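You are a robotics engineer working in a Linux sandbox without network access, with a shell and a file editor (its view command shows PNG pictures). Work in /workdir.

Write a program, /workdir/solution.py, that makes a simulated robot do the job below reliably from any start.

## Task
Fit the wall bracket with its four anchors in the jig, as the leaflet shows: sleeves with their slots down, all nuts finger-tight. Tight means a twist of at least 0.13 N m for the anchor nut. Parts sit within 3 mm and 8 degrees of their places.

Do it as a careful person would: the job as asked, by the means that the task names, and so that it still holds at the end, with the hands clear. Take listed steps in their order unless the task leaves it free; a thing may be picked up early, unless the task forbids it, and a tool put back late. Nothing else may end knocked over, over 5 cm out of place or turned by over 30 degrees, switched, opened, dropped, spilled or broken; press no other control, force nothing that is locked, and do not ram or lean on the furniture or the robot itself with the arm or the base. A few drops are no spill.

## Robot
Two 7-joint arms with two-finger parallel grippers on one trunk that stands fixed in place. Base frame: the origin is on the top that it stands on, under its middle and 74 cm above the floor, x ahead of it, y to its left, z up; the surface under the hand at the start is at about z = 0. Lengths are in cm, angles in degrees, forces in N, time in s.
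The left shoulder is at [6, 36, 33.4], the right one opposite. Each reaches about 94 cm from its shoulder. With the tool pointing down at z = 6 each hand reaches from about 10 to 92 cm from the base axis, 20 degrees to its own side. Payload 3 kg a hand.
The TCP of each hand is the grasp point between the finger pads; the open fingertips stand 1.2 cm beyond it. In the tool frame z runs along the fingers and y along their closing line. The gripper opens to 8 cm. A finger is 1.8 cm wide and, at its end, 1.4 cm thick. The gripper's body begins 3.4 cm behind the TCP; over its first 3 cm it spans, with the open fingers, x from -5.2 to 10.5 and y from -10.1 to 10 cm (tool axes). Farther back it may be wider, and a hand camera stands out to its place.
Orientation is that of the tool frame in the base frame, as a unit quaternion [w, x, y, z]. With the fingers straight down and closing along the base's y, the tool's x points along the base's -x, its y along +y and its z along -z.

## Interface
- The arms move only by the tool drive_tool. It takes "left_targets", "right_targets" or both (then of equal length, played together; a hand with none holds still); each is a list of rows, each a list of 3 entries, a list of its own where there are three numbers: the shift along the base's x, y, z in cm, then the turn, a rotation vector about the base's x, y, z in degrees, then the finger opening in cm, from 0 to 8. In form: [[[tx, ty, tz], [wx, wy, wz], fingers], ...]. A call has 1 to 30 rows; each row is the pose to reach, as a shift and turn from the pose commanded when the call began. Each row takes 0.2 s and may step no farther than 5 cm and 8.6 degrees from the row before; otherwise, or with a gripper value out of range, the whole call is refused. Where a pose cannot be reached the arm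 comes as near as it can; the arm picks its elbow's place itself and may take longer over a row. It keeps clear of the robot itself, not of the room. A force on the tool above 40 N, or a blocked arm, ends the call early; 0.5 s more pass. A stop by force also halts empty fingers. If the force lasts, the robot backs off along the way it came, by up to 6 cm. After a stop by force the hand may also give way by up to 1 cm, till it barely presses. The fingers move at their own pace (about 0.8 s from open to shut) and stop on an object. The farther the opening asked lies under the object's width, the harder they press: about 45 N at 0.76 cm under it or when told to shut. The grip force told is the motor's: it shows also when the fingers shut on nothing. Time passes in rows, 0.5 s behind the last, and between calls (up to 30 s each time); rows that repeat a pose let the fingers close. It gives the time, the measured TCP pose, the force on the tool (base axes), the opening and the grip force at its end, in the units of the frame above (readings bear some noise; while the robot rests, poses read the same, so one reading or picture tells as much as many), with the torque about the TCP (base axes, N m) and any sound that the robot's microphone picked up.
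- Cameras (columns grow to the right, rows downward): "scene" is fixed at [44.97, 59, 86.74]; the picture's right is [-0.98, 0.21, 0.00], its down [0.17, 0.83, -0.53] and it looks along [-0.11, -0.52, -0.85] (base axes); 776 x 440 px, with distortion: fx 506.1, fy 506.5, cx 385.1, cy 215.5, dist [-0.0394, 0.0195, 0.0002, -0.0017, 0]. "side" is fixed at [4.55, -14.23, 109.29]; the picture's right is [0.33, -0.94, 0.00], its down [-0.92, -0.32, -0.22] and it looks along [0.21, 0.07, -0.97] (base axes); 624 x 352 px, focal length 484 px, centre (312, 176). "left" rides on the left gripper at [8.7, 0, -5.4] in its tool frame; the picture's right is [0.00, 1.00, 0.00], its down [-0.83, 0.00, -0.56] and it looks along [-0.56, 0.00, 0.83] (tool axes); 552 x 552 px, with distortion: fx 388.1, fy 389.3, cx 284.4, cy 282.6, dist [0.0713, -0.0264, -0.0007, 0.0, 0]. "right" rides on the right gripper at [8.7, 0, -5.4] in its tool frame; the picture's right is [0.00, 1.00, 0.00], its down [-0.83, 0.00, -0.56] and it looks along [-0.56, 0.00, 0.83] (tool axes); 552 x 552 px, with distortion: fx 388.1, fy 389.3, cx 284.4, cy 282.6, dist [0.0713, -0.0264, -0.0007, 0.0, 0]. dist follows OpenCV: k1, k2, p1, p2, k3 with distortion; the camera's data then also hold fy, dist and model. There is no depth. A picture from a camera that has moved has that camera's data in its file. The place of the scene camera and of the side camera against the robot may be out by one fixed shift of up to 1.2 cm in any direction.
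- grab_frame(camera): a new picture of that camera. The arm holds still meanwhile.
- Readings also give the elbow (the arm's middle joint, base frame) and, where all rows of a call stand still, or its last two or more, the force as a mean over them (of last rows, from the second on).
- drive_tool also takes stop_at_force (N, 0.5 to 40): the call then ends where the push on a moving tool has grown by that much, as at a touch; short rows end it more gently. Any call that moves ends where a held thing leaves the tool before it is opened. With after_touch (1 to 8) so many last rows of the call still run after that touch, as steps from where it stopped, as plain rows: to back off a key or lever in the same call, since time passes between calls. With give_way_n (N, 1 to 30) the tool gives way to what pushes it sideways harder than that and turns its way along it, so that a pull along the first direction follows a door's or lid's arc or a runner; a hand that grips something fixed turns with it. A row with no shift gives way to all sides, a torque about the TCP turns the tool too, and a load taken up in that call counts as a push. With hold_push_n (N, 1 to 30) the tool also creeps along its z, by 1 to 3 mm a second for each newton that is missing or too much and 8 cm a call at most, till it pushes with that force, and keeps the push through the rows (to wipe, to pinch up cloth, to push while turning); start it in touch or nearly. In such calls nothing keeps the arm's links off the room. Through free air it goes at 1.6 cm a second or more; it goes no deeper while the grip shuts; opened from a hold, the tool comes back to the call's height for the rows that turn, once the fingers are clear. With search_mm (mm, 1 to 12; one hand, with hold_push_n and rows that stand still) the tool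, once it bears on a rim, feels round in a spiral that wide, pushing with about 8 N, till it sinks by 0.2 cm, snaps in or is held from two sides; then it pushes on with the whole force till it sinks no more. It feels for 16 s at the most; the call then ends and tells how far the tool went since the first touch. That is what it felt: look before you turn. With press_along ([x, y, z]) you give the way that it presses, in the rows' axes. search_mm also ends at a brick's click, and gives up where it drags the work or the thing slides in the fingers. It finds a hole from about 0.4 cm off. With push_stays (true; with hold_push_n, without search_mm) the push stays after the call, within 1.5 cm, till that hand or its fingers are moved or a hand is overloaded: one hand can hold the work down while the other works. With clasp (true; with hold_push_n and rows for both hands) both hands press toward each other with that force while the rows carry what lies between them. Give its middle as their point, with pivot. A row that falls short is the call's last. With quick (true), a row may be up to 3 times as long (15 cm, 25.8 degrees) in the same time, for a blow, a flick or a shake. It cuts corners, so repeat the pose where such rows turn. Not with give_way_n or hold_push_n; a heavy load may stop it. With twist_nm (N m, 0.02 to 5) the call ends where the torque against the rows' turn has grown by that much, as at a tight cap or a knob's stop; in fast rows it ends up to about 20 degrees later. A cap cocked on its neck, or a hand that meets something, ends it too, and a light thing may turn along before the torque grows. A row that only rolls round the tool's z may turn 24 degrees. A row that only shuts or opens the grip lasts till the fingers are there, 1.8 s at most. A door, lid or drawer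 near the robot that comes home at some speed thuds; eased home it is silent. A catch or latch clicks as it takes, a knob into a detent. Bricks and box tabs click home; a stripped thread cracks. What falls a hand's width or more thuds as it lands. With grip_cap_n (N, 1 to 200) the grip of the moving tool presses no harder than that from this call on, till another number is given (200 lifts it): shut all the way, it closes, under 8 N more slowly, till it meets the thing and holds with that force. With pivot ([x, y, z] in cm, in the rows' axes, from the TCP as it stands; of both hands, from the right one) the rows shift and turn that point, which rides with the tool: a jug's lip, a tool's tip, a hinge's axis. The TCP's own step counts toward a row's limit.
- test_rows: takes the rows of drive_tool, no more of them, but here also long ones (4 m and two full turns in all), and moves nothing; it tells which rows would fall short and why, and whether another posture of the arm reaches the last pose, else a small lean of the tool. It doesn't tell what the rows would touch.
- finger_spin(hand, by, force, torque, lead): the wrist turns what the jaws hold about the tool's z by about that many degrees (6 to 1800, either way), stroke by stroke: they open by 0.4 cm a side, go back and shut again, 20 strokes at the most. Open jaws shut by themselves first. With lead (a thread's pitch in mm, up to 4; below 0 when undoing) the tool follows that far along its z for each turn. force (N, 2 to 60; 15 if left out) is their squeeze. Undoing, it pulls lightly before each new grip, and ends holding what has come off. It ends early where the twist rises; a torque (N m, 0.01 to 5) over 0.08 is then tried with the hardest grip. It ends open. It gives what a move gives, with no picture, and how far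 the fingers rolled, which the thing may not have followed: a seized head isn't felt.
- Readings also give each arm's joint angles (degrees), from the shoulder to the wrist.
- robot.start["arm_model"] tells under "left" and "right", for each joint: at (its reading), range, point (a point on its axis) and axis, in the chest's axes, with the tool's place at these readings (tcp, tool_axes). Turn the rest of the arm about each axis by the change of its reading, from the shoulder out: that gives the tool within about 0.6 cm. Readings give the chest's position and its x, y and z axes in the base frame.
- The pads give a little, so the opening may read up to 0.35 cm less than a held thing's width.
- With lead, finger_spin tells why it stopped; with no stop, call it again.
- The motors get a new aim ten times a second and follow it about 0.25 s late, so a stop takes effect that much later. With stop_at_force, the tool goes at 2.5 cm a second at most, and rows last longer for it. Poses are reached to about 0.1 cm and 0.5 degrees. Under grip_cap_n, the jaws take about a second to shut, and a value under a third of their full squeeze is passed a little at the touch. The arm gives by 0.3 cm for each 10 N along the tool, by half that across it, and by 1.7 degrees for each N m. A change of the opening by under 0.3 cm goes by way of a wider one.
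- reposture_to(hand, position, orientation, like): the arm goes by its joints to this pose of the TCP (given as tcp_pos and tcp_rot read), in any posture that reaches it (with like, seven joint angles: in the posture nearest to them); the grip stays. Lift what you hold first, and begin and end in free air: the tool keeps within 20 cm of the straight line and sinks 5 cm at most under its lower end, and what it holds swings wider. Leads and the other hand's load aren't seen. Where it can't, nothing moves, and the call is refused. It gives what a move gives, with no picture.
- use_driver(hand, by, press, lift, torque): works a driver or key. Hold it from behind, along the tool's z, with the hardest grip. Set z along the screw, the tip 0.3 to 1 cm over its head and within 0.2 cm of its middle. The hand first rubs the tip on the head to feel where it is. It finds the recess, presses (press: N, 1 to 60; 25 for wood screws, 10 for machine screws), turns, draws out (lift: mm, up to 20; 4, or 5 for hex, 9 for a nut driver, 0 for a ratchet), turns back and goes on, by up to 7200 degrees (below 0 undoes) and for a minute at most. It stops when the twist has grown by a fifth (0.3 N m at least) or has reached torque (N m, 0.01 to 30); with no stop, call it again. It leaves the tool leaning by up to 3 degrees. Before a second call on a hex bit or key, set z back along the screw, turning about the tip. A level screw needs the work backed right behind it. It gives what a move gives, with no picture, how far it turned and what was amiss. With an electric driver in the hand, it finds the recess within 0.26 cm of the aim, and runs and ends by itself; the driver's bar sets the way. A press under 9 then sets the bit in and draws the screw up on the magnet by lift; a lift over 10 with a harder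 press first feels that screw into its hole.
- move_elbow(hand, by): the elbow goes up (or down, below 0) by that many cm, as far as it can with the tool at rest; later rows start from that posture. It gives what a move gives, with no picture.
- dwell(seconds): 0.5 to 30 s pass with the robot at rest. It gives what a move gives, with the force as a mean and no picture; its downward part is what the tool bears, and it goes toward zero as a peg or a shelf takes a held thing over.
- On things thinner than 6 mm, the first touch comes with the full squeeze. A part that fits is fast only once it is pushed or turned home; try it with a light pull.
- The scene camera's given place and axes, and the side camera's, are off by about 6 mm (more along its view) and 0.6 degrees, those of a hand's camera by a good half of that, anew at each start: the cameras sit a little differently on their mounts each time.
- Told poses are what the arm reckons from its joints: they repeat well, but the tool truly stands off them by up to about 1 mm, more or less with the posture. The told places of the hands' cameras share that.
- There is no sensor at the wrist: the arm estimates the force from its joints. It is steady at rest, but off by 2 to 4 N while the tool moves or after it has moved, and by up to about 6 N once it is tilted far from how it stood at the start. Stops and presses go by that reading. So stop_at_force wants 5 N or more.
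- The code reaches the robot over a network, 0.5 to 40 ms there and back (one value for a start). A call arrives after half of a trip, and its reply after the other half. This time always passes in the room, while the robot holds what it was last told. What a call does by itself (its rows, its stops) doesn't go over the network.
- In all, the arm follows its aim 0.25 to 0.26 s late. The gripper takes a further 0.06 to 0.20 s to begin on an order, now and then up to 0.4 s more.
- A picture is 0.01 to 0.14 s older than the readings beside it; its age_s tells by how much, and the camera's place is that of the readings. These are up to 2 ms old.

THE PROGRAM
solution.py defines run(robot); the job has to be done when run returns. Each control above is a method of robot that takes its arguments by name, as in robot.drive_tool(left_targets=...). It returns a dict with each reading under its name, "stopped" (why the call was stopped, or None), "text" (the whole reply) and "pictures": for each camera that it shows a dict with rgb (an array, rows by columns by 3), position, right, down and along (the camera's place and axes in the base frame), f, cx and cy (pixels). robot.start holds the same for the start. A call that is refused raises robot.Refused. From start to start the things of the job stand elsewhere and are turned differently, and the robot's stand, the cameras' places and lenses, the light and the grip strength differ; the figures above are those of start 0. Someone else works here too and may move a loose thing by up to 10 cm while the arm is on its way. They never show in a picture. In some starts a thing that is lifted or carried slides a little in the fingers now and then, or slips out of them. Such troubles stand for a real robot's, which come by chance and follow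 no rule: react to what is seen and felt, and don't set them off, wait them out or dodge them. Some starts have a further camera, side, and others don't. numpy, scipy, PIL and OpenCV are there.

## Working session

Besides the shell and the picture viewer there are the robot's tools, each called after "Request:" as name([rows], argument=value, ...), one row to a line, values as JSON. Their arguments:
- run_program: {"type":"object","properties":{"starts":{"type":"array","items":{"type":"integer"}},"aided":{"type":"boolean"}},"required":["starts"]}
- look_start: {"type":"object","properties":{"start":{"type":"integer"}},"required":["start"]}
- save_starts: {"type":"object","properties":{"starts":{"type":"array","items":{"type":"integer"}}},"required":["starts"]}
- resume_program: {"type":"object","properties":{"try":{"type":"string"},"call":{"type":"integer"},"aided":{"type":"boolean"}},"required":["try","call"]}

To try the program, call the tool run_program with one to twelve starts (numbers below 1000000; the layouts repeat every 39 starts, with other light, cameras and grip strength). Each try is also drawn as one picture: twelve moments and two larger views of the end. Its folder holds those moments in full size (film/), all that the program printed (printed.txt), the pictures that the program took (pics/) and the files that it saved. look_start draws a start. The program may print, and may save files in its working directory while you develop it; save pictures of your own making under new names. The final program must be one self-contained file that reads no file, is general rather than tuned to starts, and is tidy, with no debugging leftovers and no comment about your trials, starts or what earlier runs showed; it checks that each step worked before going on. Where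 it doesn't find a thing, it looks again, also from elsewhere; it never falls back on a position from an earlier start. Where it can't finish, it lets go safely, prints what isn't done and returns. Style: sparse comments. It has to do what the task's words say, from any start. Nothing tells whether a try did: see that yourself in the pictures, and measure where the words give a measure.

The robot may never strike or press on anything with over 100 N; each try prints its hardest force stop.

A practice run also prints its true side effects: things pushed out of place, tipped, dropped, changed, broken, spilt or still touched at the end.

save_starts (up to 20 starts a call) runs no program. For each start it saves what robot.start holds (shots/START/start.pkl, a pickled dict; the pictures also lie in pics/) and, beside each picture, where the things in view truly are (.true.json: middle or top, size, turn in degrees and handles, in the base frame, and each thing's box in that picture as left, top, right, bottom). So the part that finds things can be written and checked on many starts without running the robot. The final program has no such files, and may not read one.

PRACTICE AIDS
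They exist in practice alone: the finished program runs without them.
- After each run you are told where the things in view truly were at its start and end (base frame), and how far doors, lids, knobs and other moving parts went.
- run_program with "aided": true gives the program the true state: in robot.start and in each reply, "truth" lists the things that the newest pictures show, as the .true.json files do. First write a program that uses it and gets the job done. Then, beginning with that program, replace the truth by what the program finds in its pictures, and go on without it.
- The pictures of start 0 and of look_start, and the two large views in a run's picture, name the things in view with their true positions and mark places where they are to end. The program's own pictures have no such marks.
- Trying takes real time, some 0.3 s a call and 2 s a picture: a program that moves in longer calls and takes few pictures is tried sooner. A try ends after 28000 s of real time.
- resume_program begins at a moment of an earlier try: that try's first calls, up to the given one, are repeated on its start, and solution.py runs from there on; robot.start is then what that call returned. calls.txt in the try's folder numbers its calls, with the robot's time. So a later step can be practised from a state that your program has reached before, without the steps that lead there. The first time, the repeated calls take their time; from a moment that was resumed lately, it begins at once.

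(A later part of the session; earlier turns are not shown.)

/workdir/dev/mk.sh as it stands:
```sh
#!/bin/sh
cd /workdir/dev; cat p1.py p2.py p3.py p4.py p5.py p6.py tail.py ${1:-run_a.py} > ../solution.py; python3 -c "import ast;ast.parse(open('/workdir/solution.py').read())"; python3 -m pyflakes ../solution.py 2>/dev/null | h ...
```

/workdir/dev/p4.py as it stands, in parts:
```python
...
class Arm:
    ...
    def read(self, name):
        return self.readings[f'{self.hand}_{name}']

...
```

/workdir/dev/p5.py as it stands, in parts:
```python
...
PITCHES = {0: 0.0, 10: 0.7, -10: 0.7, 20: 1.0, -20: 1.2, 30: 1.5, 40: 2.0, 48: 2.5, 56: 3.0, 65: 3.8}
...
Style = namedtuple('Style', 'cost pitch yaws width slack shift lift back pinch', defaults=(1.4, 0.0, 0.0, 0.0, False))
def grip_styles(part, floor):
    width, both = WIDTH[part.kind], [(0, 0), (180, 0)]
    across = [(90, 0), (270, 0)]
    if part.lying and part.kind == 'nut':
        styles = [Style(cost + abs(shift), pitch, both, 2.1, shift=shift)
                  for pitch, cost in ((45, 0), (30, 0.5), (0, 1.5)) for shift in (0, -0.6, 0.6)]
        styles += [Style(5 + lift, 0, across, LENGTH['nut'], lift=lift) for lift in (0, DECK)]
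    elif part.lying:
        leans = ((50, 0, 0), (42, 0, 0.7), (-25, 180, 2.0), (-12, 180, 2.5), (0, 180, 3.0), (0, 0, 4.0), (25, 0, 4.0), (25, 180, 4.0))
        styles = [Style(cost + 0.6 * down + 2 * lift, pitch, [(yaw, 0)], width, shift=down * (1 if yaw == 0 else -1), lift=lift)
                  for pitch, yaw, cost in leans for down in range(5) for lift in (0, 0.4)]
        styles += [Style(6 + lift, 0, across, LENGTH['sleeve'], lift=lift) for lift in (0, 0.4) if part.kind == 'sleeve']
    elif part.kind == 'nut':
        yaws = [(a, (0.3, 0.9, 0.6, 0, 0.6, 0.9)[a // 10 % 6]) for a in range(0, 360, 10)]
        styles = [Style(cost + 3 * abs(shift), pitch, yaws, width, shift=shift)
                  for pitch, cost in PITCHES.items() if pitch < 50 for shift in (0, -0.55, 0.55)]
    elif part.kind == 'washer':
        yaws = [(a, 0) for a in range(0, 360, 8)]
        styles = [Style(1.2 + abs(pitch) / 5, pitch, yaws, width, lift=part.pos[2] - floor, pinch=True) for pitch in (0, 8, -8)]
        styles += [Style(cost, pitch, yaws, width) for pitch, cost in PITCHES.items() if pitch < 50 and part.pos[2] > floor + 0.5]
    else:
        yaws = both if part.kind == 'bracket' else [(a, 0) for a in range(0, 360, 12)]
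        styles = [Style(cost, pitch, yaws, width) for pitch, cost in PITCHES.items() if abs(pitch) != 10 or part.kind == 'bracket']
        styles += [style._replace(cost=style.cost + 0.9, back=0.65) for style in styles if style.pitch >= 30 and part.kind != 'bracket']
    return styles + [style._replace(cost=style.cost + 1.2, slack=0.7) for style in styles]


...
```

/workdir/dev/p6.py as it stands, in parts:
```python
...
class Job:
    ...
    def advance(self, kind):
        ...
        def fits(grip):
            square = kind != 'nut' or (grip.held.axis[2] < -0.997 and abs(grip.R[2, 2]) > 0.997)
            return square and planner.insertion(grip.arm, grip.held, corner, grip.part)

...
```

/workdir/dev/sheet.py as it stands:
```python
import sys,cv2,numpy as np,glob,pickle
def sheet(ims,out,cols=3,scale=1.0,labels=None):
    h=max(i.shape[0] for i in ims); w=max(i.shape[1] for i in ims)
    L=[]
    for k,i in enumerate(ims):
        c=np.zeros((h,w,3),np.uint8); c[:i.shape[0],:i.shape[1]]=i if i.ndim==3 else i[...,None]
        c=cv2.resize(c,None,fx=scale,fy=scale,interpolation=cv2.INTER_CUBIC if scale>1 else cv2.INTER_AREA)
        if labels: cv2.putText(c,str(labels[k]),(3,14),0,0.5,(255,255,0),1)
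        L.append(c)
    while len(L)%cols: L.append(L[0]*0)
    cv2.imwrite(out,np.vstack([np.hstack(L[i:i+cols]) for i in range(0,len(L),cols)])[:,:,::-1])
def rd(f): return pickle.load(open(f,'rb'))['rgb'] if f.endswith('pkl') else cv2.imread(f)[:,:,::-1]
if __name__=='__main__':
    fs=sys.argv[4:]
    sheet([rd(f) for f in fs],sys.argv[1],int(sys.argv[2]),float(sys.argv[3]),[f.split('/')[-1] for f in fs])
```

```bash
cd /workdir/dev && cat p2.py
```

```text
CAMERA_AT = np.array([8.68, 0.0, -5.42])
CAMERA_AXES = np.array([[0, -0.8263, -0.5632], [1, 0, 0], [0, -0.5632, 0.8263]])
TABLE_COLOUR = np.array([88.0, 125.0, 114.0])


class Mount:
    """How a hand camera truly sits (shift and turn in its own axes), and its colour cast."""

    def __init__(self):
        self.offset = np.zeros(6)
        self.gain = np.ones(3, np.float32)


class View:
    """A picture of a hand camera with its geometry."""

    def __init__(self, picture, tcp, gap, mount):
        self.rgb, self.tcp, self.gap, self.mount = picture['rgb'], tcp, gap, mount
        told = np.array([picture['right'], picture['down'], picture['along']]).T
        self.rot = Rotation.from_matrix(told @ CAMERA_AXES.T).as_matrix()
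        self.focal = np.array([picture['f'], picture.get('fy', picture['f'])])
        self.centre = np.array([picture['cx'], picture['cy']])
        self.dist = np.array(picture.get('dist', np.zeros(5)), float)
        self.size = np.array(self.rgb.shape[1::-1])
        self.update()

    def update(self):
        told = self.rot @ CAMERA_AXES
        self.pos = self.tcp + self.rot @ CAMERA_AT + told @ self.mount.offset[:3]
        self.axes = told @ turn(self.mount.offset[3:], 1)

    def project(self, points):
        q = (points - self.pos) @ self.axes
        x, y = (np.clip(q[..., k] / np.maximum(q[..., 2], 0.5), -1.2, 1.2) for k in (0, 1))
        r, (k1, k2, p1, p2) = x * x + y * y, self.dist[:4]
        g = 1 + k1 * r + k2 * r * r
        bent = [x * g + 2 * p1 * x * y + p2 * (r + 2 * x * x), y * g + p1 * (r + 2 * y * y) + 2 * p2 * x * y]
        return np.stack(bent, -1) * self.focal + self.centre

    def image(self):
        return self.rgb.astype(np.float32) * self.mount.gain

    def open_area(self, pad=0.45):
        """Mask of the pixels that the fingers leave free."""
        mask = np.ones(self.size[::-1], np.uint8)
        for side in (-1, 1):
            inner = self.gap / 2 - pad / 2
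            for span in (((1.0 + pad, inner, 1.7 + pad), (-0.9, inner, 1.7 + pad)),
                         ((-0.4, inner + 0.8, 1.0 + pad), (-3.4, inner + 0.8, 2.4 + pad))):
                corners = [[x, side * (y0 + y), z] for z, y0, w in span for y in (0, w) for x in (-1.0, 1.0)]
                pixels = self.project(self.tcp + np.array(corners) @ self.rot.T)
                cv2.fillConvexPoly(mask, cv2.convexHull(pixels.astype(np.int32)), 0)
        mask[[0, 1, -2, -1]] = mask[:, [0, 1, -2, -1]] = 0
        return mask

    def flatten(self, grid, z):
        """The picture as seen from above on the level z, and where it holds."""
        coarse = self.project(np.dstack([grid.coarse, np.full(grid.coarse.shape[:2], z)])).astype(np.float32)
        pixels = cv2.resize(coarse, None, fx=grid.STRIDE, fy=grid.STRIDE)[grid.crop]
        valid = cv2.remap(self.open_area(), pixels, None, cv2.INTER_NEAREST)
        return cv2.remap(self.image(), pixels, None, cv2.INTER_LINEAR), valid


class Grid:
    """A raster on the table: rows along x, columns along y."""
    STRIDE = 8

    def __init__(self, low, high, scale):
        self.low, self.scale = np.array(low, float), scale
        self.shape = tuple(np.ceil((np.array(high) - low) * scale).astype(int))
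        n, k = self.STRIDE, [np.arange(-1, s // self.STRIDE + 2) for s in self.shape]
        self.coarse = self.place(np.dstack(np.meshgrid(*k, indexing='ij')) * n + (n - 1) / 2)
        self.crop = np.s_[n:n + self.shape[0], n:n + self.shape[1]]

    def place(self, cell):
        return self.low + np.asarray(cell) / self.scale

    def places(self):
        return self.place(np.moveaxis(np.indices(self.shape), 0, -1))

    def cell(self, p):
        return (np.asarray(p)[..., :2] - self.low) * self.scale

    def read(self, raster, p):
        return map_coordinates(raster, np.moveaxis(self.cell(p), -1, 0), order=1)


def balance(views):
    """Sets a camera's colour gain by the table's green."""
    pixels = np.concatenate([v.rgb[:380:4, ::4].reshape(-1, 3) for v in views]).astype(np.float32) + 1
    green = (pixels[:, 1] + pixels[:, 2]) / 2 / pixels[:, 0]
    table = pixels[(green > np.percentile(green, 60)) & (green < np.percentile(green, 95))]
    views[0].mount.gain = (TABLE_COLOUR / np.median(table, 0)).astype(np.float32)


# Part sizes. A part's own z runs along its axis, from its lower end as it is fitted.
DECK, RAIL = 1.2, 2.0
JIG_HALF, SOCKET_RADIUS, SOCKET_TOP = np.array([6.1, 8.88]), 1.84, 2.2
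CORNERS = np.array([[3.2, 5.2, 0], [3.2, -5.2, 0], [-3.2, 5.2, 0], [-3.2, -5.2, 0]])
PLATE_HALF, PLATE_TOP, LUG_TOP = np.array([4.8, 7.0]), 0.4, 4.6
LENGTH = {'bolt': 9.4, 'sleeve': 6.0, 'bracket': LUG_TOP, 'washer': 0.25, 'nut': 1.0}
RADIUS = {'bolt': 0.6, 'sleeve': 0.8, 'bracket': 1.65, 'washer': 1.3, 'nut': 0.95}
SEAT = {'bolt': DECK, 'sleeve': 2.8, 'bracket': 8.8, 'washer': 9.2, 'nut': 9.45}
TIP = DECK + LENGTH['bolt']


def edge(points, along, outward, sign):
    """Edge samples; sign is 1 where the outer side is the brighter one, 0 where that is unknown."""
    n = len(points)
    return np.c_[points, np.broadcast_to(along, (n, 3)), np.broadcast_to(outward, (n, 3)), np.broadcast_to(sign, n)]


def line(a, b, outward, sign=0, n=8):
    a, b = np.array(a, float), np.array(b, float)
    return edge(a + np.outer((np.arange(n) + 0.5) / n, b - a), unit(b - a), outward, sign)


def around(n, start=0.0):
    angle = np.radians(start + np.arange(n) * 360 / n)
    return np.c_[np.cos(angle), np.sin(angle), np.zeros(n)]


def circle(radius, z, sign=0, n=32, centre=(0, 0, 0)):
    out = around(n)
    return edge(out * radius + at_height(centre, z), np.cross(UP, out), out, sign)


def faces(edges, eye, by=0.0):
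    """Which edge samples lie on the side that is turned to the eye."""
    return (unit(eye - edges[:, :3]) * edges[:, 6:9]).sum(1) > by


def rim(radius, low, high, eye, sign=0, n=32, centre=(0, 0, 0)):
    """The two arcs that bound a cylinder as seen from above."""
    top, foot = circle(radius, high, sign, n, centre), circle(radius, low, sign, n, centre)
    return np.where(faces(top, eye)[:, None], foot, top)


def flanks(radius, low, high, eye, n=12):
    far = max(norm(eye[:2]), 1e-6)
    if far < radius * 1.6:
        return np.zeros((0, 10))
    outs = [rz(heading(eye) + s * np.degrees(np.arccos(radius / far))) @ EX for s in (-1, 1)]
    return np.vstack([line(o * radius + low * UP, o * radius + high * UP, o, 0, n) for o in outs])


def slab(half, top, eye, sign, n):
    out = []
    for k, s in itertools.product((0, 1), (-1, 1)):
        normal, run = s * np.eye(3)[k], 0.92 * half[1 - k] * np.eye(3)[1 - k]
        near = normal @ eye > half[k]
        middle = normal * half[k] + UP * (0 if near else top)
        if not (near and sign < 0):
            out.append(line(middle - run, middle + run, normal, sign, n))
    return np.vstack(out)


def barrel(radius, low, high, eye):
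    ends = [circle(radius, z, 0, 28) for z in (low, high)]
    ends = [end if shown else end[faces(end, eye)] for end, shown in zip(ends, (eye[2] < low, eye[2] > high))]
    return np.vstack(ends + [flanks(radius, low, high, eye, int(2 * (high - low)) + 1)])


def bore(radius, low, high, eye, sign=0):
    if low - 0.15 * norm(eye) < eye[2] < high + 0.15 * norm(eye):
        return np.zeros((0, 10))
    return circle(radius, high if eye[2] > high else low, sign, 28)


def hexagon(low, high, eye, n=5):
    """The bounds of a hex prism whose flats face along its x."""
    out, normals = [], around(6)
    near = normals @ eye > 0.95
    for k, normal in enumerate(normals):
        run = 0.42 * np.cross(UP, normal)
        for z, shown in ((low, eye[2] < low), (high, eye[2] > high)):
            if near[k] or shown:
                out.append(line(0.95 * normal + z * UP - run, 0.95 * normal + z * UP + run, normal, 0, n))
        if near[k] or near[k - 1]:
            corner, count = unit(normal + normals[k - 1]), 1 + int(6 * norm(unit(eye)[:2]) ** 2)
            out.append(line(1.09 * corner + (low + 0.1) * UP, 1.09 * corner + (high - 0.1) * UP, corner, 0, count))
    return np.vstack(out)


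def jig_edges(eye):
    rings = [rim(SOCKET_RADIUS, DECK, SOCKET_TOP, eye, 1, 40, c) for c in CORNERS]
    return np.vstack(rings + [slab(JIG_HALF, DECK, eye, -1, 24)])


def tip_edges(eye, low=8.3):
    """The threaded end of a bolt."""
    shoulder = circle(0.59, 9.27, 0, 28)
    if eye[2] < 9.4:
        return np.vstack([shoulder[faces(shoulder, eye)], flanks(0.59, low, 9.27, eye, 8)])
    return np.vstack([circle(0.48, 9.4, 0, 20), shoulder[~faces(shoulder, eye, 0.1)], flanks(0.59, low, 9.27, eye, 8)])


def head_edges(eye):
    """A bolt's head, as far as the shank leaves it in sight."""
    head = hexagon(0, 0.8, eye)
    ray = eye - head[:, :3]
    share = -(head[:, :2] * ray[:, :2]).sum(1) / (ray[:, :2] ** 2).sum(1)
    nearest = head[:, :3] + ray * np.clip(share, 0, 9.4 / max(eye[2], 9.4))[:, None]
    return head[norm(nearest[:, :2]) > np.interp(nearest[:, 2], (0.78, 0.8, 2.2), (0, 0.85, 0.62))]


def bolt_edges(eye):
    return np.vstack([tip_edges(eye, 6.0), flanks(0.6, 2.2, 6.0, eye, 8), head_edges(eye)])


def stud_edges(eye):
    """A bolt whose head is sunk in a hole."""
    return np.vstack([tip_edges(eye, 6.0), flanks(0.6, 2.6, 6.0, eye, 8)])


def sleeve_edges(eye):
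    return np.vstack([barrel(0.8, 0, 6, eye), bore(0.63, 0, 6, eye, 1)])


def washer_edges(eye):
    return np.vstack([barrel(1.3, 0, 0.25, eye), bore(0.65, 0, 0.25, eye)])


def nut_edges(eye):
    return np.vstack([hexagon(0, 1, eye), bore(0.6, 0, 1, eye)])


def bracket_edges(eye):
    holes = [rim(0.72, PLATE_TOP, 0, eye, -1, 20, c) for c in CORNERS]
    return np.vstack(holes + [slab(PLATE_HALF, PLATE_TOP, eye, 1, 24)])


EDGES = {'bolt': bolt_edges, 'sleeve': sleeve_edges, 'bracket': bracket_edges, 'washer': washer_edges, 'nut': nut_edges}


class Part:
    """A part's kind and pose, and how well the pictures bear it out."""

    def __init__(self, kind, pos, rot=np.eye(3), score=0.0):
        self.kind, self.pos, self.rot, self.score = kind, np.array(pos, float), rot, score
        self.axis = rot[:, 2]
        self.middle = self.pos + self.axis * LENGTH[kind] / 2
        self.top = self.pos + self.axis * LENGTH[kind]
        self.tilt = np.degrees(np.arccos(np.clip(self.axis[2], -1, 1)))
        self.lying = self.tilt > 50
        self.yaw = heading(self.axis if self.lying else rot[:, 0])

    @classmethod
    def centred(cls, kind, middle, rot, score=0.0):
        return cls(kind, middle - rot[:, 2] * LENGTH[kind] / 2, rot, score)

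    def carried(self, p, R):
        """This part, given in a frame, as seen from the frame in which that one has the pose p, R."""
        return Part(self.kind, p + R @ self.pos, R @ self.rot, self.score)


class Tracer:
    """Finds a model's edges in one view; with golden, only those that bound something of brass."""

    def __init__(self, view, hidden=None, golden=False):
        self.view, self.free = view, view.open_area()
        if hidden is not None:
            cv2.fillConvexPoly(self.free, cv2.convexHull(view.project(hidden).astype(np.int32)), 0)
        self.smooth = cv2.GaussianBlur(view.image(), (0, 0), 0.8)
        if golden:
            self.smooth = cv2.GaussianBlur(np.dstack([300 * np.clip(tints(view.image())[0], 0.02, 0.22)] * 3), (0, 0), 1.0)

    def shows(self, p):
        return self.sample(self.free, self.view.project(p + 1.2 * around(4))[None], cv2.INTER_NEAREST).all()

    def locate(self, edges, R, t):
        """Pixels of the edge samples, their outward normals, and which of them are in sight."""
        points = edges[:, :3] @ R.T + t
        pixels = self.view.project(points)
        run = unit(self.view.project(points + 0.01 * edges[:, 3:6] @ R.T) - pixels)
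        normals = run[:, ::-1] * [1, -1]
        outward = self.view.project(points + 0.01 * edges[:, 6:9] @ R.T) - pixels
        normals *= np.where((outward * normals).sum(1) < 0, -1, 1)[:, None]
        return pixels, normals, self.sample(self.free, pixels[:, None], cv2.INTER_NEAREST)[:, 0] > 0

    @staticmethod
    def sample(raster, pixels, how=cv2.INTER_LINEAR):
        return cv2.remap(raster, pixels.astype(np.float32), None, how)

    def step(self, pixels, normals, signs):
        """The contrast across each edge, for pixels of shape (edges, trials, 2)."""
        half = 0.5 * normals[:, None]
        change = self.sample(self.smooth, pixels + half) - self.sample(self.smooth, pixels - half)
        return np.where(signs[:, None] == 0, norm(change) / 1.73, change.mean(2) * signs[:, None])

    def score(self, edges, R, t, shifts):
        """How well the picture bears the model out at each shift (summed), and the number of samples."""
        pixels, normals, seen = self.locate(edges, R, t)
        if seen.sum() < 4:
            return np.zeros(len(shifts)), 0
        edges, pixels, normals = edges[seen], pixels[seen], normals[seen]
        points = edges[:, :3] @ R.T + t
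        slope = np.stack([self.view.project(points + 0.1 * axis) - pixels for axis in np.eye(3)], 1) * 10
        pixels = pixels[:, None] + shifts @ slope
        across = self.step(pixels, normals, edges[:, 9])
        along = self.step(pixels, normals[:, ::-1] * [1, -1], np.zeros(len(edges)))
        clean = np.maximum(across - 0.8 * along - 0.5, 0)
        return (clean / (clean + 4)).sum(0), len(edges)

    def trace(self, edges, R, t, reach):
        """The clearest edge within reach (pixels) of each sample, with its normal and weight."""
        pixels, normals, seen = self.locate(edges, R, t)
        offsets = np.arange(-reach, reach + 0.01, 0.25)
        contrast = self.step(pixels[:, None] + offsets[:, None] * normals[:, None], normals, edges[:, 9])
        contrast = cv2.GaussianBlur(contrast.astype(np.float32), (7, 1), 1.5)
        before, here, after = contrast[:, :-2], contrast[:, 1:-1], contrast[:, 2:]
        peaks = np.where((here >= before) & (here > after), here * (1 - 0.6 * (offsets[1:-1] / reach) ** 2), 0)
        best = np.arange(len(edges)), peaks.argmax(1)
        a, b, c = before[best], here[best], after[best]
        offset = offsets[1:-1][best[1]] + 0.125 * (a - c) / np.minimum(a - 2 * b + c, -1e-6)
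        strength = np.maximum(peaks[best] - 1.5, 0) * seen
        return pixels + offset.clip(-reach, reach)[:, None] * normals, normals, strength / (strength + 4)


def fit(tracers, model, place, guess, spread, reaches=(4, 2.5, 2), start=None):
    """Robust least squares of place(x, view) -> (R, t) on the traced edges; spread is each number's prior."""
    guess, spread = np.array(guess, float), np.array(spread, float)
    x = guess if start is None else np.array(start, float)
    for reach in reaches:
        marks = []
        for tracer in tracers:
            R, t = place(x, tracer.view)
            edges = model((tracer.view.pos - t) @ R)
            marks.append((tracer.view, edges[:, :3], *tracer.trace(edges, R, t, reach)))

        def misses(y):
            poses = ((view, *place(y, view), points, found, normals) for view, points, found, normals, _ in marks)
            return np.concatenate([((view.project(points @ R.T + t) - found) * normals).sum(1)
                                   for view, R, t, points, found, normals in poses])

        miss, trust = misses(x), np.concatenate([mark[-1] for mark in marks])
        J = np.stack([(misses(x + 0.01 * step) - miss) / 0.01 for step in np.diag(spread)], 1)
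        off, step = (x - guess) / spread, np.zeros(len(x))
        for _ in range(8):
            weighted = J.T * (trust / (1 + ((miss + J @ step) / max(0.5, reach / 3)) ** 2))
            step = -np.linalg.solve(weighted @ J + np.eye(len(x)), weighted @ miss + off)
        x = x + step * spread
    return x


def support(tracers, model, place, x, shifts=np.zeros((1, 3))):
    """The share of the model's outline that the pictures bear out, for each shift."""
    total, count, full = 0, 0, 0
    for tracer in tracers:
        R, t = place(x, tracer.view)
        edges = model((tracer.view.pos - t) @ R)
        score, seen = tracer.score(edges, R, t, shifts)
        total, count, full = total + score, count + seen, max(full, len(edges))
    return total / max(count, 0.6 * full)


def upright(x, view=None):
    return rz(x[3]), np.array(x[:3])


def calibrate(views, jig):
    """Fits the jig's x, y, z and yaw together with the mount of the camera that took the views."""
    mount = views[0].mount

    def place(x, view):
        mount.offset = x[4:]
        view.update()
        return upright(x)

    tracers = [Tracer(v) for v in views]
    x = fit(tracers, jig_edges, place, np.r_[jig, np.zeros(6)], [2, 2, 0.05, 5] + [0.5] * 6, (14, 10, 7, 4, 2.5, 2),
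            np.r_[jig, mount.offset])
    return x[:4], support(tracers, jig_edges, place, x)[0]


def lattice(*spans):
    """All combinations of the steps within the reaches, given as (reach, step) for each axis."""
    steps = [np.arange(-round(reach / step), round(reach / step) + 1) * step for reach, step in spans]
    return np.array(list(itertools.product(*steps)))


def model_of(part):
    return stud_edges if part.kind == 'bolt' and not part.lying else EDGES[part.kind]


def seek(tracers, guesses, reach=0.4, rise=0.0, model=None):
    """The guesses, each shifted to where the pictures bear it out best, the best one first."""
    step = max(0.08, reach / 6)
    shifts, out = lattice((reach, step), (reach, step), (rise, 0.2)), []
    for part in guesses:
        scores = support(tracers, model or model_of(part), lambda x, view: (part.rot, part.pos), None, shifts)
        out.append(Part(part.kind, part.pos + shifts[scores.argmax()], part.rot, scores.max()))
    return sorted(out, key=lambda part: -part.score)


def refine(tracers, part, rise=0.05, lean=0.3, model=None):
    """Fits a part that is about known; rise and lean tell how free its height and its tilt are."""
    model = model or model_of(part)

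    def place(x, view=None):
        R = turn(x[3:], 1) @ part.rot
        return R, part.middle + x[:3] - R[:, 2] * LENGTH[part.kind] / 2

    x = fit(tracers, model, place, np.zeros(6), [0.3, 0.3, rise, lean, lean, 8], (3.5, 2.5, 2))
    return Part(part.kind, *place(x)[::-1], support(tracers, model, place, x)[0])


def spun(part, angles):
    return [Part.centred(part.kind, part.middle, rz(a) @ part.rot) for a in angles]


def flipped(part):
    return Part.centred(part.kind, part.middle, part.rot @ turn(EX, 180), part.score)


def slot_side(tracers, sleeve):
    """Above zero where the sleeve's slots show at its own lower end, below where they show at the other."""
    total = 0.0
    for tracer in tracers:
        eye = (tracer.view.pos - sleeve.pos) @ sleeve.rot
        if norm(eye[:2]) < 0.3 * abs(eye[2] - 3):
            continue
        ring = 0.8 * around(90, heading(eye) - 64)[:33]
        points = ring[:, None] + np.r_[np.linspace(0.3, 2.4, 12), np.linspace(3.6, 5.7, 12)][:, None] * UP
        pixels = tracer.view.project(points @ sleeve.rot.T + sleeve.pos)
        if tracer.sample(tracer.free, pixels, cv2.INTER_NEAREST).all():
            shade = np.median(np.log(tracer.sample(tracer.smooth, pixels).mean(2) + 10).reshape(-1, 2, 12), 2)
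            dips = np.minimum(shade[:-8], shade[8:]) - shade[4:-4]
            total += dips[:, 0].max() - dips[:, 1].max()
    return total
```

```bash
cd /workdir/dev && cat p3.py; cat lib.py
```

```text
def brightness(image):
    return image.mean(-1)


def tints(image):
    """Yellowness and redness, free of the brightness."""
    r, g, b = np.moveaxis(image, -1, 0)
    total = r + g + b + 40
    return (r + g - 2 * b) / total, 2 * (r - g) / total


def mean_over(raster, kernel):
    return cv2.filter2D(raster, -1, (kernel / kernel.sum()).astype(np.float32), borderType=cv2.BORDER_REPLICATE)


def band(grid, inner, outer, toward=None):
    """A ring kernel, or a quarter of it."""
    n = int(outer * grid.scale + 1.5)
    offsets = np.moveaxis(np.mgrid[-n:n + 1, -n:n + 1], 0, -1)
    r = norm(offsets)
    kernel = np.clip(r - inner * grid.scale + (0.5 if inner else 1), 0, 1) * np.clip(outer * grid.scale - r + 0.5, 0, 1)
    return kernel if toward is None else kernel * (np.abs(wrap(heading(offsets) - toward)) <= 45)


def oblong(grid, half, yaw, reach, middle=(0, 0)):
    n = int(reach * grid.scale + 1.5)
    local = np.moveaxis(np.mgrid[-n:n + 1, -n:n + 1], 0, -1) @ rz(yaw)[:2, :2] - np.multiply(middle, grid.scale)
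    return np.clip(np.multiply(half, grid.scale) - np.abs(local) + 0.5, 0, 1).prod(-1)


def peaks(grid, raster, least, apart, most=12):
    top = (raster == maximum_filter(raster, int(2 * apart * grid.scale) | 1)) & (raster > least)
    cells = []
    for cell in sorted(np.argwhere(top), key=lambda c: -raster[tuple(c)]):
        if len(cells) < most and all(norm(cell - other) > apart * grid.scale for other in cells):
            cells.append(cell)
    return [(grid.place(c), tuple(c)) for c in cells]


def mosaic(views, grid, z):
    """The median picture of the level z."""
    stack = np.array([np.where(valid[..., None] > 0, image, 999).astype(np.int16)
                      for image, valid in (v.flatten(grid, z) for v in views)])
    stack.sort(0)
    count = (stack[..., 0] < 999).sum(0)
    middle = [np.take_along_axis(stack, k[None, ..., None], 0)[0] for k in (np.maximum(count - 1, 0) // 2, count // 2 % len(views))]
    return np.where(count[..., None] > 0, (middle[0] + middle[1]) / 2, 0).astype(np.float32)


def find_jig(view):
    """The jig by its four dark rings: x, y, z, yaw and a score."""
    grid = Grid([8, -45], [60, 50], 4)
    image, valid = view.flatten(grid, SOCKET_TOP - 0.3)
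    light = np.log(brightness(image) + 10)
    outside = np.min([mean_over(light, band(grid, 2.2, 2.7, a)) for a in range(0, 360, 90)], 0)
    rings = np.clip(outside - mean_over(light, band(grid, 1.2, 1.7)), 0, 0.7) * cv2.erode(valid, np.ones((13, 13)))
    places = grid.places()
    best = (None, 0)
    for yaw in range(-90, 90, 3):
        score = np.sort([grid.read(rings, places + (rz(yaw) @ c)[:2]) for c in CORNERS], 0)[:3].mean(0)
        if score.max() > best[1]:
            best = np.r_[places.reshape(-1, 2)[score.argmax()], 0, yaw], score.max()
    return best


def brass(image):
    yellow, red = tints(image)
    return np.clip((yellow - np.maximum(red, 0) - 0.15) / 0.15, 0, 1)


def glare(image):
    return np.clip((image[..., 0] - 170) / 30, 0, 1)


def steel(image):
    return np.clip(image[..., 2] - image[..., 0], 12, 55) / 22


def radial(grid, raster, radius, soft):
    """How evenly a raster rises outward across a circle, from -1 to 1."""
    slope = np.gradient(cv2.GaussianBlur(raster, (0, 0), 0.6))
    size, kernel = np.hypot(*slope) + soft, band(grid, radius - 0.09, radius + 0.09)
    out = unit(np.moveaxis(np.indices(kernel.shape) - len(kernel) // 2, 0, -1))
    return sum(cv2.filter2D(s / size, -1, (kernel * out[..., k] / kernel.sum()).astype(np.float32)) for k, s in enumerate(slope))


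def sweep(yaws, response):
    """The best response over the yaws at each cell, and its yaw."""
    responses = np.array([response(yaw) for yaw in yaws])
    return responses.max(0), np.array(yaws)[responses.argmax(0)]


def block(grid, raster, half, yaw, margin=1.0, middle=(0, 0), open_side=0.0):
    """How much an oblong stands out from its surroundings; open_side leaves out the margin beyond its +x side."""
    reach = norm(np.add(half, margin) + np.abs(middle))
    inside = oblong(grid, half, yaw, reach, middle)
    outside = oblong(grid, np.add(half, [margin - open_side / 2, margin]), yaw, reach, np.subtract(middle, [open_side / 2, 0])) - inside
    return cv2.filter2D(raster, -1, (inside / inside.sum() - outside / outside.sum()).astype(np.float32))


def ridge(grid, raster, half, yaw):
    """How much a bar stands out from both of its sides."""
    strips = [mean_over(raster, oblong(grid, (half, 0.45), yaw, half + 1, (0, y))) for y in (0, -1.3, 1.3)]
    return strips[0] - np.maximum(strips[1], strips[2])


def on_its_side(yaw, rise=0.0):
    return rz(yaw) @ turn(EY, 90 - rise)


def within(p, place, half):
    """Whether points lie in the oblong that has its middle and yaw at place."""
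    return (np.abs((np.asarray(p)[..., :2] - place[:2]) @ rz(place[3])[:2, :2]) < half).all(-1)


BOARDS = {'washers': (np.array([5.0, 10.5]), DECK), 'rack': (np.array([2.5, 10.5]), 3.2), 'pegs': (np.array([2.5, 10.5]), DECK)}
STATIONS = np.outer([-7.5, -2.5, 2.5, 7.5], EY)
LEAFLET_HALF, LEAFLET_SLOPE = np.array([10.5, 21.0]), 57.0
LEAST_SEATED = {'bolt': 0.36, 'sleeve': 0.36, 'bracket': 0.35, 'washer': 0.4, 'nut': 0.4}
LEAST_SCORE = {'bolt': 0.36, 'sleeve': 0.42, 'bracket': 0.35, 'washer': 0.48, 'nut': 0.45}


def board_edges(name):
    half, top = BOARDS[name]
    holes = [circle(1.17, top, 1, 12, p) for p in STATIONS if name == 'rack']
    edges = np.vstack([slab(half, top, np.zeros(3), 0, 24)] + holes)
    return lambda eye: edges


class Survey:
    """Finds the things on the table in a set of views."""

    def __init__(self, views, low, high, jig, bases):
        self.views, self.tracers = views, [Tracer(v) for v in views]
        self.grid, self.rough, self.levels = Grid(low, high, 6), Grid(low, high, 3), {}
        self.jig, self.boards, self.parts = jig, {}, []
        self.leaflet = self.find_leaflet()
        places = self.grid.places()
        self.table = np.all([norm(places - base[:2]) > radius for base, radius in bases], 0)
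        if self.leaflet is not None:
            self.table &= ~within(places, self.leaflet, LEAFLET_HALF)
        self.find_boards()

    def find_parts(self, known, wanted):
        """The parts besides the known ones, up to the wanted number of each kind."""
        self.parts = list(known)
        for finder, kinds in ((self.standing_bolts, ['bolt']), (self.bracket, ['bracket']), (self.standing_sleeves, ['sleeve']),
                              (self.lying_bolts, ['bolt']), (self.lying_sleeves, ['sleeve']), (self.rings, ['washer', 'nut'])):
            for part in sorted(finder() if any(wanted[kind] for kind in kinds) else (), key=lambda part: -part.score):
                if wanted[part.kind] and part.score > LEAST_SCORE[part.kind] and not self.taken(part.middle):
                    self.parts.append(part)
                    wanted[part.kind] -= 1
        for place in (place for name, place in self.boards.items() if name == 'washers'):
            washers = [part.pos - place[:3] for part in self.parts if part.kind == 'washer' and within(part.pos, place, BOARDS['washers'][0])]
            place[3] += 180 * (sum(p @ rz(place[3]) @ EX for p in washers) < 0)
        return self.parts[len(known):]

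    def level(self, z):
        if z not in self.levels:
            self.levels[z] = mosaic(self.views, self.grid, z)
        return self.levels[z]

    def taken(self, p, room=1.3):
        """Whether a part that was found before fills this place."""
        for part in self.parts:
            if part.kind == 'bracket':
                if p[2] < part.pos[2] + 0.5 and part.pos[2] < 5 and within(p, np.r_[part.pos, part.yaw], PLATE_HALF):
                    return True
            else:
                along = np.clip((p - part.pos) @ part.axis, -2 * (not part.lying), LENGTH[part.kind] + 2 * (not part.lying))
                if norm(p - part.pos - along * part.axis) < room:
                    return True
        return False

    def floors(self, p):
        """The levels on which a thing may rest at this place."""
        out = {0.0}
        if within(p, self.jig, JIG_HALF + 0.5):
            out = {DECK} | (out if not within(p, self.jig, JIG_HALF - 0.5) else set())
        for name, place in self.boards.items():
            half, top = BOARDS[name]
            if within(p, place, half + 0.5):
                out = {top} | (out if not within(p, place, half - 0.5) else set()) | ({RAIL} if name == 'washers' else set())
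        return sorted(out)

    def watching(self, p, most=4):
        """The nearest views that show a point."""
        return sorted((t for t in self.tracers if t.shows(p)), key=lambda t: norm(t.view.pos - p))[:most]

    def best(self, guesses, reach=0.4, **freedom):
        """The guess that the views bear out best, fitted."""
        tracers = self.watching(guesses[0].middle)
        if not tracers:
            return guesses[0]
        return refine(tracers, seek(tracers, guesses, reach)[0], **freedom)

    def find_leaflet(self):
        image = self.level(0.7)[::2, ::2]
        white = np.clip((brightness(image) - 110) / 30, 0, 1) * np.clip(2 - np.abs(tints(image)[1] + 0.03) / 0.06, 0, 1)
        white *= np.clip(2 - np.abs(tints(image)[0]) / 0.08, 0, 1)
        score, yaws = sweep(range(-40, 41, 2), lambda yaw: block(self.rough, white, (0.8, 21), yaw, 1.0, (0.8, 0), 1.0))
        for p, cell in peaks(self.rough, score * (self.rough.places()[..., 0] > 30), 0.4, 5, 1):
            return np.r_[at_height(p, 0) + rz(yaws[cell]) @ EX * LEAFLET_HALF[0], yaws[cell]]

    def find_boards(self):
        wood = np.clip((tints(self.level(2.1)[::2, ::2])[0] - 0.12) / 0.08, 0, 1) * self.table[::2, ::2]
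        for names in (['washers'], ['rack', 'pegs'], ['rack', 'pegs']):
            names = [name for name in names if name not in self.boards]
            half = BOARDS[names[0]][0]
            score, yaws = sweep(range(-90, 90, 3), lambda yaw: block(self.rough, wood, half, yaw))
            for p, cell in peaks(self.rough, score, 0.55, 5, 1):
                fits, tracers = {}, self.watching(at_height(p, 1), 6)
                for name in names if tracers else ():
                    x = fit(tracers, board_edges(name), upright, [*p, 0, yaws[cell]], [1, 1, 0.05, 3], (7, 5, 3, 2))
                    fits[support(tracers, board_edges(name), upright, x)[0]] = name, x
                    wood *= ~within(self.rough.places(), x, half + 0.3)
                if fits:
                    self.boards.update([fits[max(fits)]])

    def standing_bolts(self):
        columns = np.min([mean_over(brass(self.level(z)), band(self.grid, 0, 0.45)) for z in (6.0, 7.2, 10.0)], 0)
        columns -= 0.5 * mean_over(brass(self.level(10.0)), band(self.grid, 0.8, 1.2))
        holes = [self.jig[:3] + CORNERS @ rz(self.jig[3]).T]
        holes += [x[:3] + STATIONS @ rz(x[3]).T for name, x in self.boards.items() if name == 'rack']
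        for p, _ in peaks(self.grid, columns * self.table, 0.3, 1.5, 10):
            floors = [DECK] if norm(np.vstack(holes)[:, :2] - p).min() < 1 else [f for f in self.floors(p) if f == 0]
            if floors and not self.taken(at_height(p, 6)):
                yield self.best([Part('bolt', at_height(p, floor)) for floor in floors])

    def standing_sleeves(self):
        for floor in (0.0, DECK):
            image = self.level(floor + LENGTH['sleeve'])
            ring = radial(self.grid, np.log(brightness(image) + 20), 0.6, 0.03)
            ring -= mean_over(np.clip(tints(image)[0] * 5, 0, 1), band(self.grid, 0.6, 0.8))
            for p, _ in peaks(self.grid, ring * self.table, 0.3, 1.5, 16):
                if floor in self.floors(p) and not self.taken(at_height(p, 4)):
                    yield self.best([Part('sleeve', at_height(p, floor))], 0.25)

    def bars(self, kind, mask):
        """Places and yaws of what may be a lying bolt or sleeve."""
        for z in (0.7, 2.1):
            raster = cv2.blur(mask(self.level(z)), (3, 3))[::2, ::2]
            score, yaws = sweep(range(0, 180, 8), lambda yaw: ridge(self.rough, raster, LENGTH[kind] / 2, yaw))
            for p, cell in peaks(self.rough, score * self.table[::2, ::2], 0.35, 2, 6):
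                for floor in self.floors(p):
                    if abs(floor + 0.8 - z) < 0.9 and not self.taken(at_height(p, floor + 0.8)):
                        yield at_height(p, floor + 0.8), yaws[cell]

    def lying_bolts(self):
        for p, yaw in self.bars('bolt', brass):
            guesses = [Part.centred('bolt', p, on_its_side(yaw + a + b, -2.4)) for a in (0, 180) for b in (-4, 0, 4)]
            yield self.best(guesses, 0.7, rise=0.3, lean=4)

    def lying_sleeves(self):
        for p, yaw in self.bars('sleeve', steel):
            part = self.best([Part.centred('sleeve', p, on_its_side(yaw + a)) for a in (-5, 0, 5)], 0.6, rise=0.1, lean=2)
            yield part if slot_side(self.watching(p), part) > 0 else flipped(part)

    def blobs(self, mask, radius, least, most):
        responses = []
        for raster in (mask(self.level(z)) for z in (0.7, 2.1)):
            outside = [mean_over(raster, band(self.grid, 1.5, 2.0, a)) for a in range(0, 360, 90)]
            responses.append(mean_over(raster, band(self.grid, 0, radius)) - (np.max if mask is glare else np.mean)(outside, 0))
        return peaks(self.grid, np.max(responses, 0) * self.table, least, 1.5, most)

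    def rings(self):
        """Nuts and washers."""
        for p, _ in self.blobs(brass, 1.15, 0.15, 24) + self.blobs(glare, 1.05, 0.25, 8):
            floors = [floor for floor in self.floors(p) if not self.taken(at_height(p, floor + 0.5), 1.7)]
            guesses = [Part('washer', at_height(p, floor)) for floor in floors]
            guesses += [Part('nut', at_height(p, floor), rz(a)) for floor in floors for a in range(0, 60, 15)]
            if not guesses:
                continue
            part = self.best(guesses, 0.5)
            others = [free for free in [self.best([part], 0.1, rise=0.3, lean=15)] if free.tilt > 8 or free.pos[2] > part.pos[2] + 0.2]
            if part.score < 0.65:
                poses = itertools.product(floors, range(0, 180, 20))
                others.append(self.best([Part.centred('nut', at_height(p, z + 0.95), on_its_side(a)) for z, a in poses], 0.5))
            yield max([part] + others, key=lambda other: other.score + 0.03 * (other is part) + 0.04 * other.lying)

    def bracket(self):
        image = self.level(0.7)[::2, ::2]
        dark = np.clip((85 - brightness(image)) / 30, 0, 1) * np.clip((tints(image)[1] + 0.14) / 0.08, 0, 1)
        dark *= (brightness(image) > 0) * self.table[::2, ::2]
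        score, yaws = sweep(range(0, 180, 5), lambda yaw: block(self.rough, dark, PLATE_HALF, yaw))
        for p, cell in peaks(self.rough, score, 0.3, 5, 1):
            guesses = [Part('bracket', at_height(p, floor), rz(yaws[cell] + a)) for floor in (0, DECK) for a in range(-4, 5, 2)]
            part = self.best(guesses, 0.7)
            loose = self.best([part], 0.3, rise=0.5, lean=8)
            yield loose if loose.score > part.score + 0.05 else part
import pickle,glob,sys,time,json
sys.path.insert(0,'/workdir/dev')
from sheet import sheet
import os
for _f in ('p1','p2','p3','p4','p5','p6'):
    if os.path.exists(f'/workdir/dev/{_f}.py'): exec(compile(open(f'/workdir/dev/{_f}.py').read(),_f+'.py','exec'))
np.set_printoptions(precision=2,suppress=True,linewidth=200)
def load(f): return pickle.load(open(f,'rb'))
def mkview(f,M):
    p=load(f); h='left' if '_left' in f else 'right'
    v=View(p,p['tcp'][0],p['gap'],M[h]); v.truth=p.get('truth'); v.hand=h; v.file=f; return v
def survey_views(run,pat='*survey.pkl'):
    M={h:Mount() for h in HANDS}; V=[mkview(f,M) for f in sorted(glob.glob(f'{run}/snap_{pat}'))]
    for h in HANDS: balance([v for v in V if v.hand==h])
    return V,M
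def u8(a): return np.clip(np.nan_to_num(a),0,255).astype(np.uint8)
def alltruth(V):
    out=[]
    for v in V:
        for t in v.truth or []:
            if not any(o['name']==t['name'] and norm(np.subtract(o['centre'],t['centre']))<.3 for o in out): out.append(t)
    return out
RUNS=[f'../runs/009_start{s}' for s in (81,82,88,92,97,98,110,111,114,115)]
def calibrated(run,pat='*survey.pkl'):
    V,M=survey_views(run,pat); jig,off=load('/workdir/dev/cal009.pkl')[run]
    for h in HANDS: M[h].offset=off[h]
    for v in V: v.update()
    return V,jig
def overlay(v,part,model=None,half=None,zoom=6):
    model=model or EDGES[part.kind]; e=model((v.pos-part.pos)@part.rot); px=v.project(e[:,:3]@part.rot.T+part.pos)
    c=((px.max(0)+px.min(0))/2); half=half or int((px.max(0)-px.min(0)).max()/2+8); zoom=400/(2*half)
    A=np.array([[zoom,0,200-zoom*c[0]],[0,zoom,200-zoom*c[1]]]); im=cv2.warpAffine(u8(v.image()*1.2),A,(400,400),flags=cv2.INTER_CUBIC)
    for p in px@A[:,:2].T+A[:,2]: cv2.circle(im,(int(round(p[0]*4)),int(round(p[1]*4))),5,(255,0,255),-1,cv2.LINE_AA,2)
    return im
NAME={'anchor nut':'nut','anchor washer':'washer','slotted sleeve':'sleeve','anchor bolt':'bolt','wall bracket':'bracket'}
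BASES=[(np.array([6.44,36]),8.0),(np.array([6.44,-36]),8.0),(np.array([.6,0]),6.0)]
VERBOSE=True
def note(*a):
    if VERBOSE: print(*a)
def remarks(r): return ''
def checkpoint(*a): pass
Part.__repr__ = lambda s: '<%s %s y%.0f t%.0f s%.2f>' % (s.kind, s.middle, s.yaw, s.tilt, s.score)
_src=open('/workdir/dev/tail.py').read(); exec(_src[_src.index('def restore'):_src.index('def checkpoint')])
def runview(run,i,state=-1):
    r=load(f'/workdir/runs/{run}/record.pkl'); p=r['pics'][i]; st=r['states'][state][1]
    fs=sorted([f for f in glob.glob(f'/workdir/runs/{run}/pics/*.png') if not os.path.basename(f).startswith('000_')],key=lambda f:int(os.path.basename(f).split('_')[0]))
    M=Mount(); a=st['arms'][HANDS.index(p['hand'])]; M.offset,M.gain=a['offset'],a['gain']
    v=View(dict(p['pic'],rgb=cv2.imread(fs[i])[...,::-1].copy()),p['tcp'],p['gap'],M); v.rec=p; v.file=fs[i]; v.state=st
    return v
def tiles(ims,n=4,f='/workdir/dev/v.png'):
    ims=list(ims)
    while len(ims)%n: ims.append(ims[0]*0)
    cv2.imwrite(f,np.vstack([np.hstack(ims[i:i+n]) for i in range(0,len(ims),n)])[...,::-1])
```

```bash
cd /workdir/dev && python3 - <<'E'
import re
s=open('p5.py').read()
s=s.replace("""                  for pitch, cost in PITCHES.items() if pitch < 50 for shift in (0, -0.55, 0.55)]
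    elif part.kind == 'washer':""","""                  for pitch, cost in PITCHES.items() if pitch < 50 for shift in (0, -0.55, 0.55)]
        styles += [Style(4 + 3 * abs(shift), pitch, yaws, width, shift=shift, lift=0.3) for pitch in (0, 20) for shift in (0, -0.55, 0.55, -0.85)]
    elif part.kind == 'washer':""")
open('p5.py','w').write(s)
s=open('p6.py').read()
s=s.replace("""(grip.held.axis[2] < -0.997 and abs(grip.R[2, 2]) > 0.997)""","""(grip.held.axis[2] < -0.997 and abs(grip.R[2, 2]) > 0.997 and grip.held.middle[2] < 1)""")
open('p6.py','w').write(s)
E
python3 mock.py 12 | cut -c1-150 | tail -32; ./mk.sh
```

```text
===== 12
pick left <nut [ 33.15 -17.64   0.43] y43 t0 s0.75> yaw -77 pitch 0 cost 1.24 [ 63.15  23.67  -0.   116.12  -0.    40.2  -14.33]
set aside nut [43.06 19.    1.42] pitch 0
pick left <nut [ 27.9  -10.53   1.64] y-4 t0 s0.67> yaw -24 pitch 0 cost 2.62 [ 64.79  12.02  -0.   134.68  -0.    33.29  40.81]
set aside nut [41.06 25.    1.42] pitch 0
pick left <nut [ 24.29 -17.56   0.41] y6 t0 s0.77> yaw -104 pitch 20 cost 8.17 [ 73.94  26.67   0.38 107.5  -11.25  63.73 -23.59]
set aside nut [25.66 11.    1.97] pitch 20
pick right <bolt [14.08  6.29  5.84] y0 t0 s0.74> yaw -216 pitch 0 cost 0.97 [ 79.16  -9.46  -0.   148.72   0.    40.74 -64.84]
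pick right <bolt [13.39 11.25  5.84] y0 t0 s0.72> yaw -228 pitch 0 cost 0.04 [ 81.09  -1.89  -0.   139.93   0.    41.96 -50.91]
pick right <bolt [12.72 16.18  5.83] y0 t0 s0.73> yaw -216 pitch 0 cost 0.1 [ 82.65   5.37  -0.   130.59   0.    44.04 -61.35]
pick right <bolt [11.99 21.14  5.74] y0 t0 s0.73> yaw -264 pitch -20 cost 1.27 [ 80.01   7.59   4.27 135.01  11.19  18.14 -21.91]
pick right <sleeve [34.26  8.32  2.94] y-0 t0 s0.66> yaw -168 pitch 0 cost 0.1 [  57.47    8.96    0.    131.79    0.     39.25 -134.53]
pick right <sleeve [39.52 -9.07  2.96] y-0 t0 s0.56> yaw -216 pitch 0 cost 0.08 [  38.75   -4.98    0.    150.1     0.     34.89 -105.25]
pick right <sleeve [15.77 -0.24  3.  ] y-0 t0 s0.70> yaw -216 pitch 0 cost 0.19 [ 74.72 -14.67   0.   160.72   0.    33.95 -69.28]
pick right <sleeve [33.18 30.8   2.88] y-0 t0 s0.68> yaw -144 pitch 20 cost 1.15 [  74.7    32.9    -6.44  100.14  -14.55   31.19 -134.78]
pick right <bracket [ 36.12 -34.95   2.22] y176 t0 s0.46> yaw -4 pitch 10 cost 1.22 [  3.82 -19.47  -2.52 166.44   0.2   42.96   5.44]
pick left <washer [ 26.09 -30.07   2.06] y0 t0 s0.73> yaw -88 pitch 0 cost 1.86 [ 73.08  34.94  -0.    92.81  -0.    52.25 -14.91]
pick left <washer [ 26.27 -35.07   2.06] y0 t0 s0.69> yaw -112 pitch 0 cost 1.23 [ 74.08  44.23  -0.    76.74  -0.    59.02 -37.91]
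pick left <washer [ 26.46 -40.08   2.07] y0 t0 s0.69> yaw -64 pitch 0 cost 1.58 [74.94 57.76 -0.   52.67 -0.   69.56 10.95]
pick left <washer [ 26.65 -45.06   2.08] y0 t0 s0.73> yaw -88 pitch -20 cost 3.23 [ 73.81  54.68   2.    64.1    4.32  41.82 -16.04]
pick left <nut [43.06 19.    0.5 ] y90 t0 s0.00> yaw -180 pitch 0 cost 0.14 [  24.66   -6.8     0.01  154.42   -0.     32.37 -155.33]
pick left <nut [41.06 25.    0.5 ] y20 t0 s0.00> yaw -70 pitch 0 cost 0.08 [ 17.43 -13.34  -0.   161.59  -0.    31.75 -52.56]
pick left <nut [25.06 11.    0.5 ] y110 t0 s0.00> yaw -100 pitch 0 cost 0.65 [ 52.76  -8.11   0.06 155.93   0.01  32.17 -47.19]
pick left <nut [  7.66 -21.39   0.43] y52 t0 s0.80> yaw -128 pitch -20 cost 2.54 [ 78.07  13.62   9.99 131.41  28.72  22.27 -65.98]
set aside nut [22.95 11.    1.8 ] pitch -12
pick left <nut [23.06 11.    0.5 ] y-0 t0 s0.00> yaw -90 pitch 0 cost 2.49 [ 56.37  -9.25   0.05 157.21   0.01  32.03 -33.59]
12 ok sim 983 calls 567 swings 51 cpu 25
```

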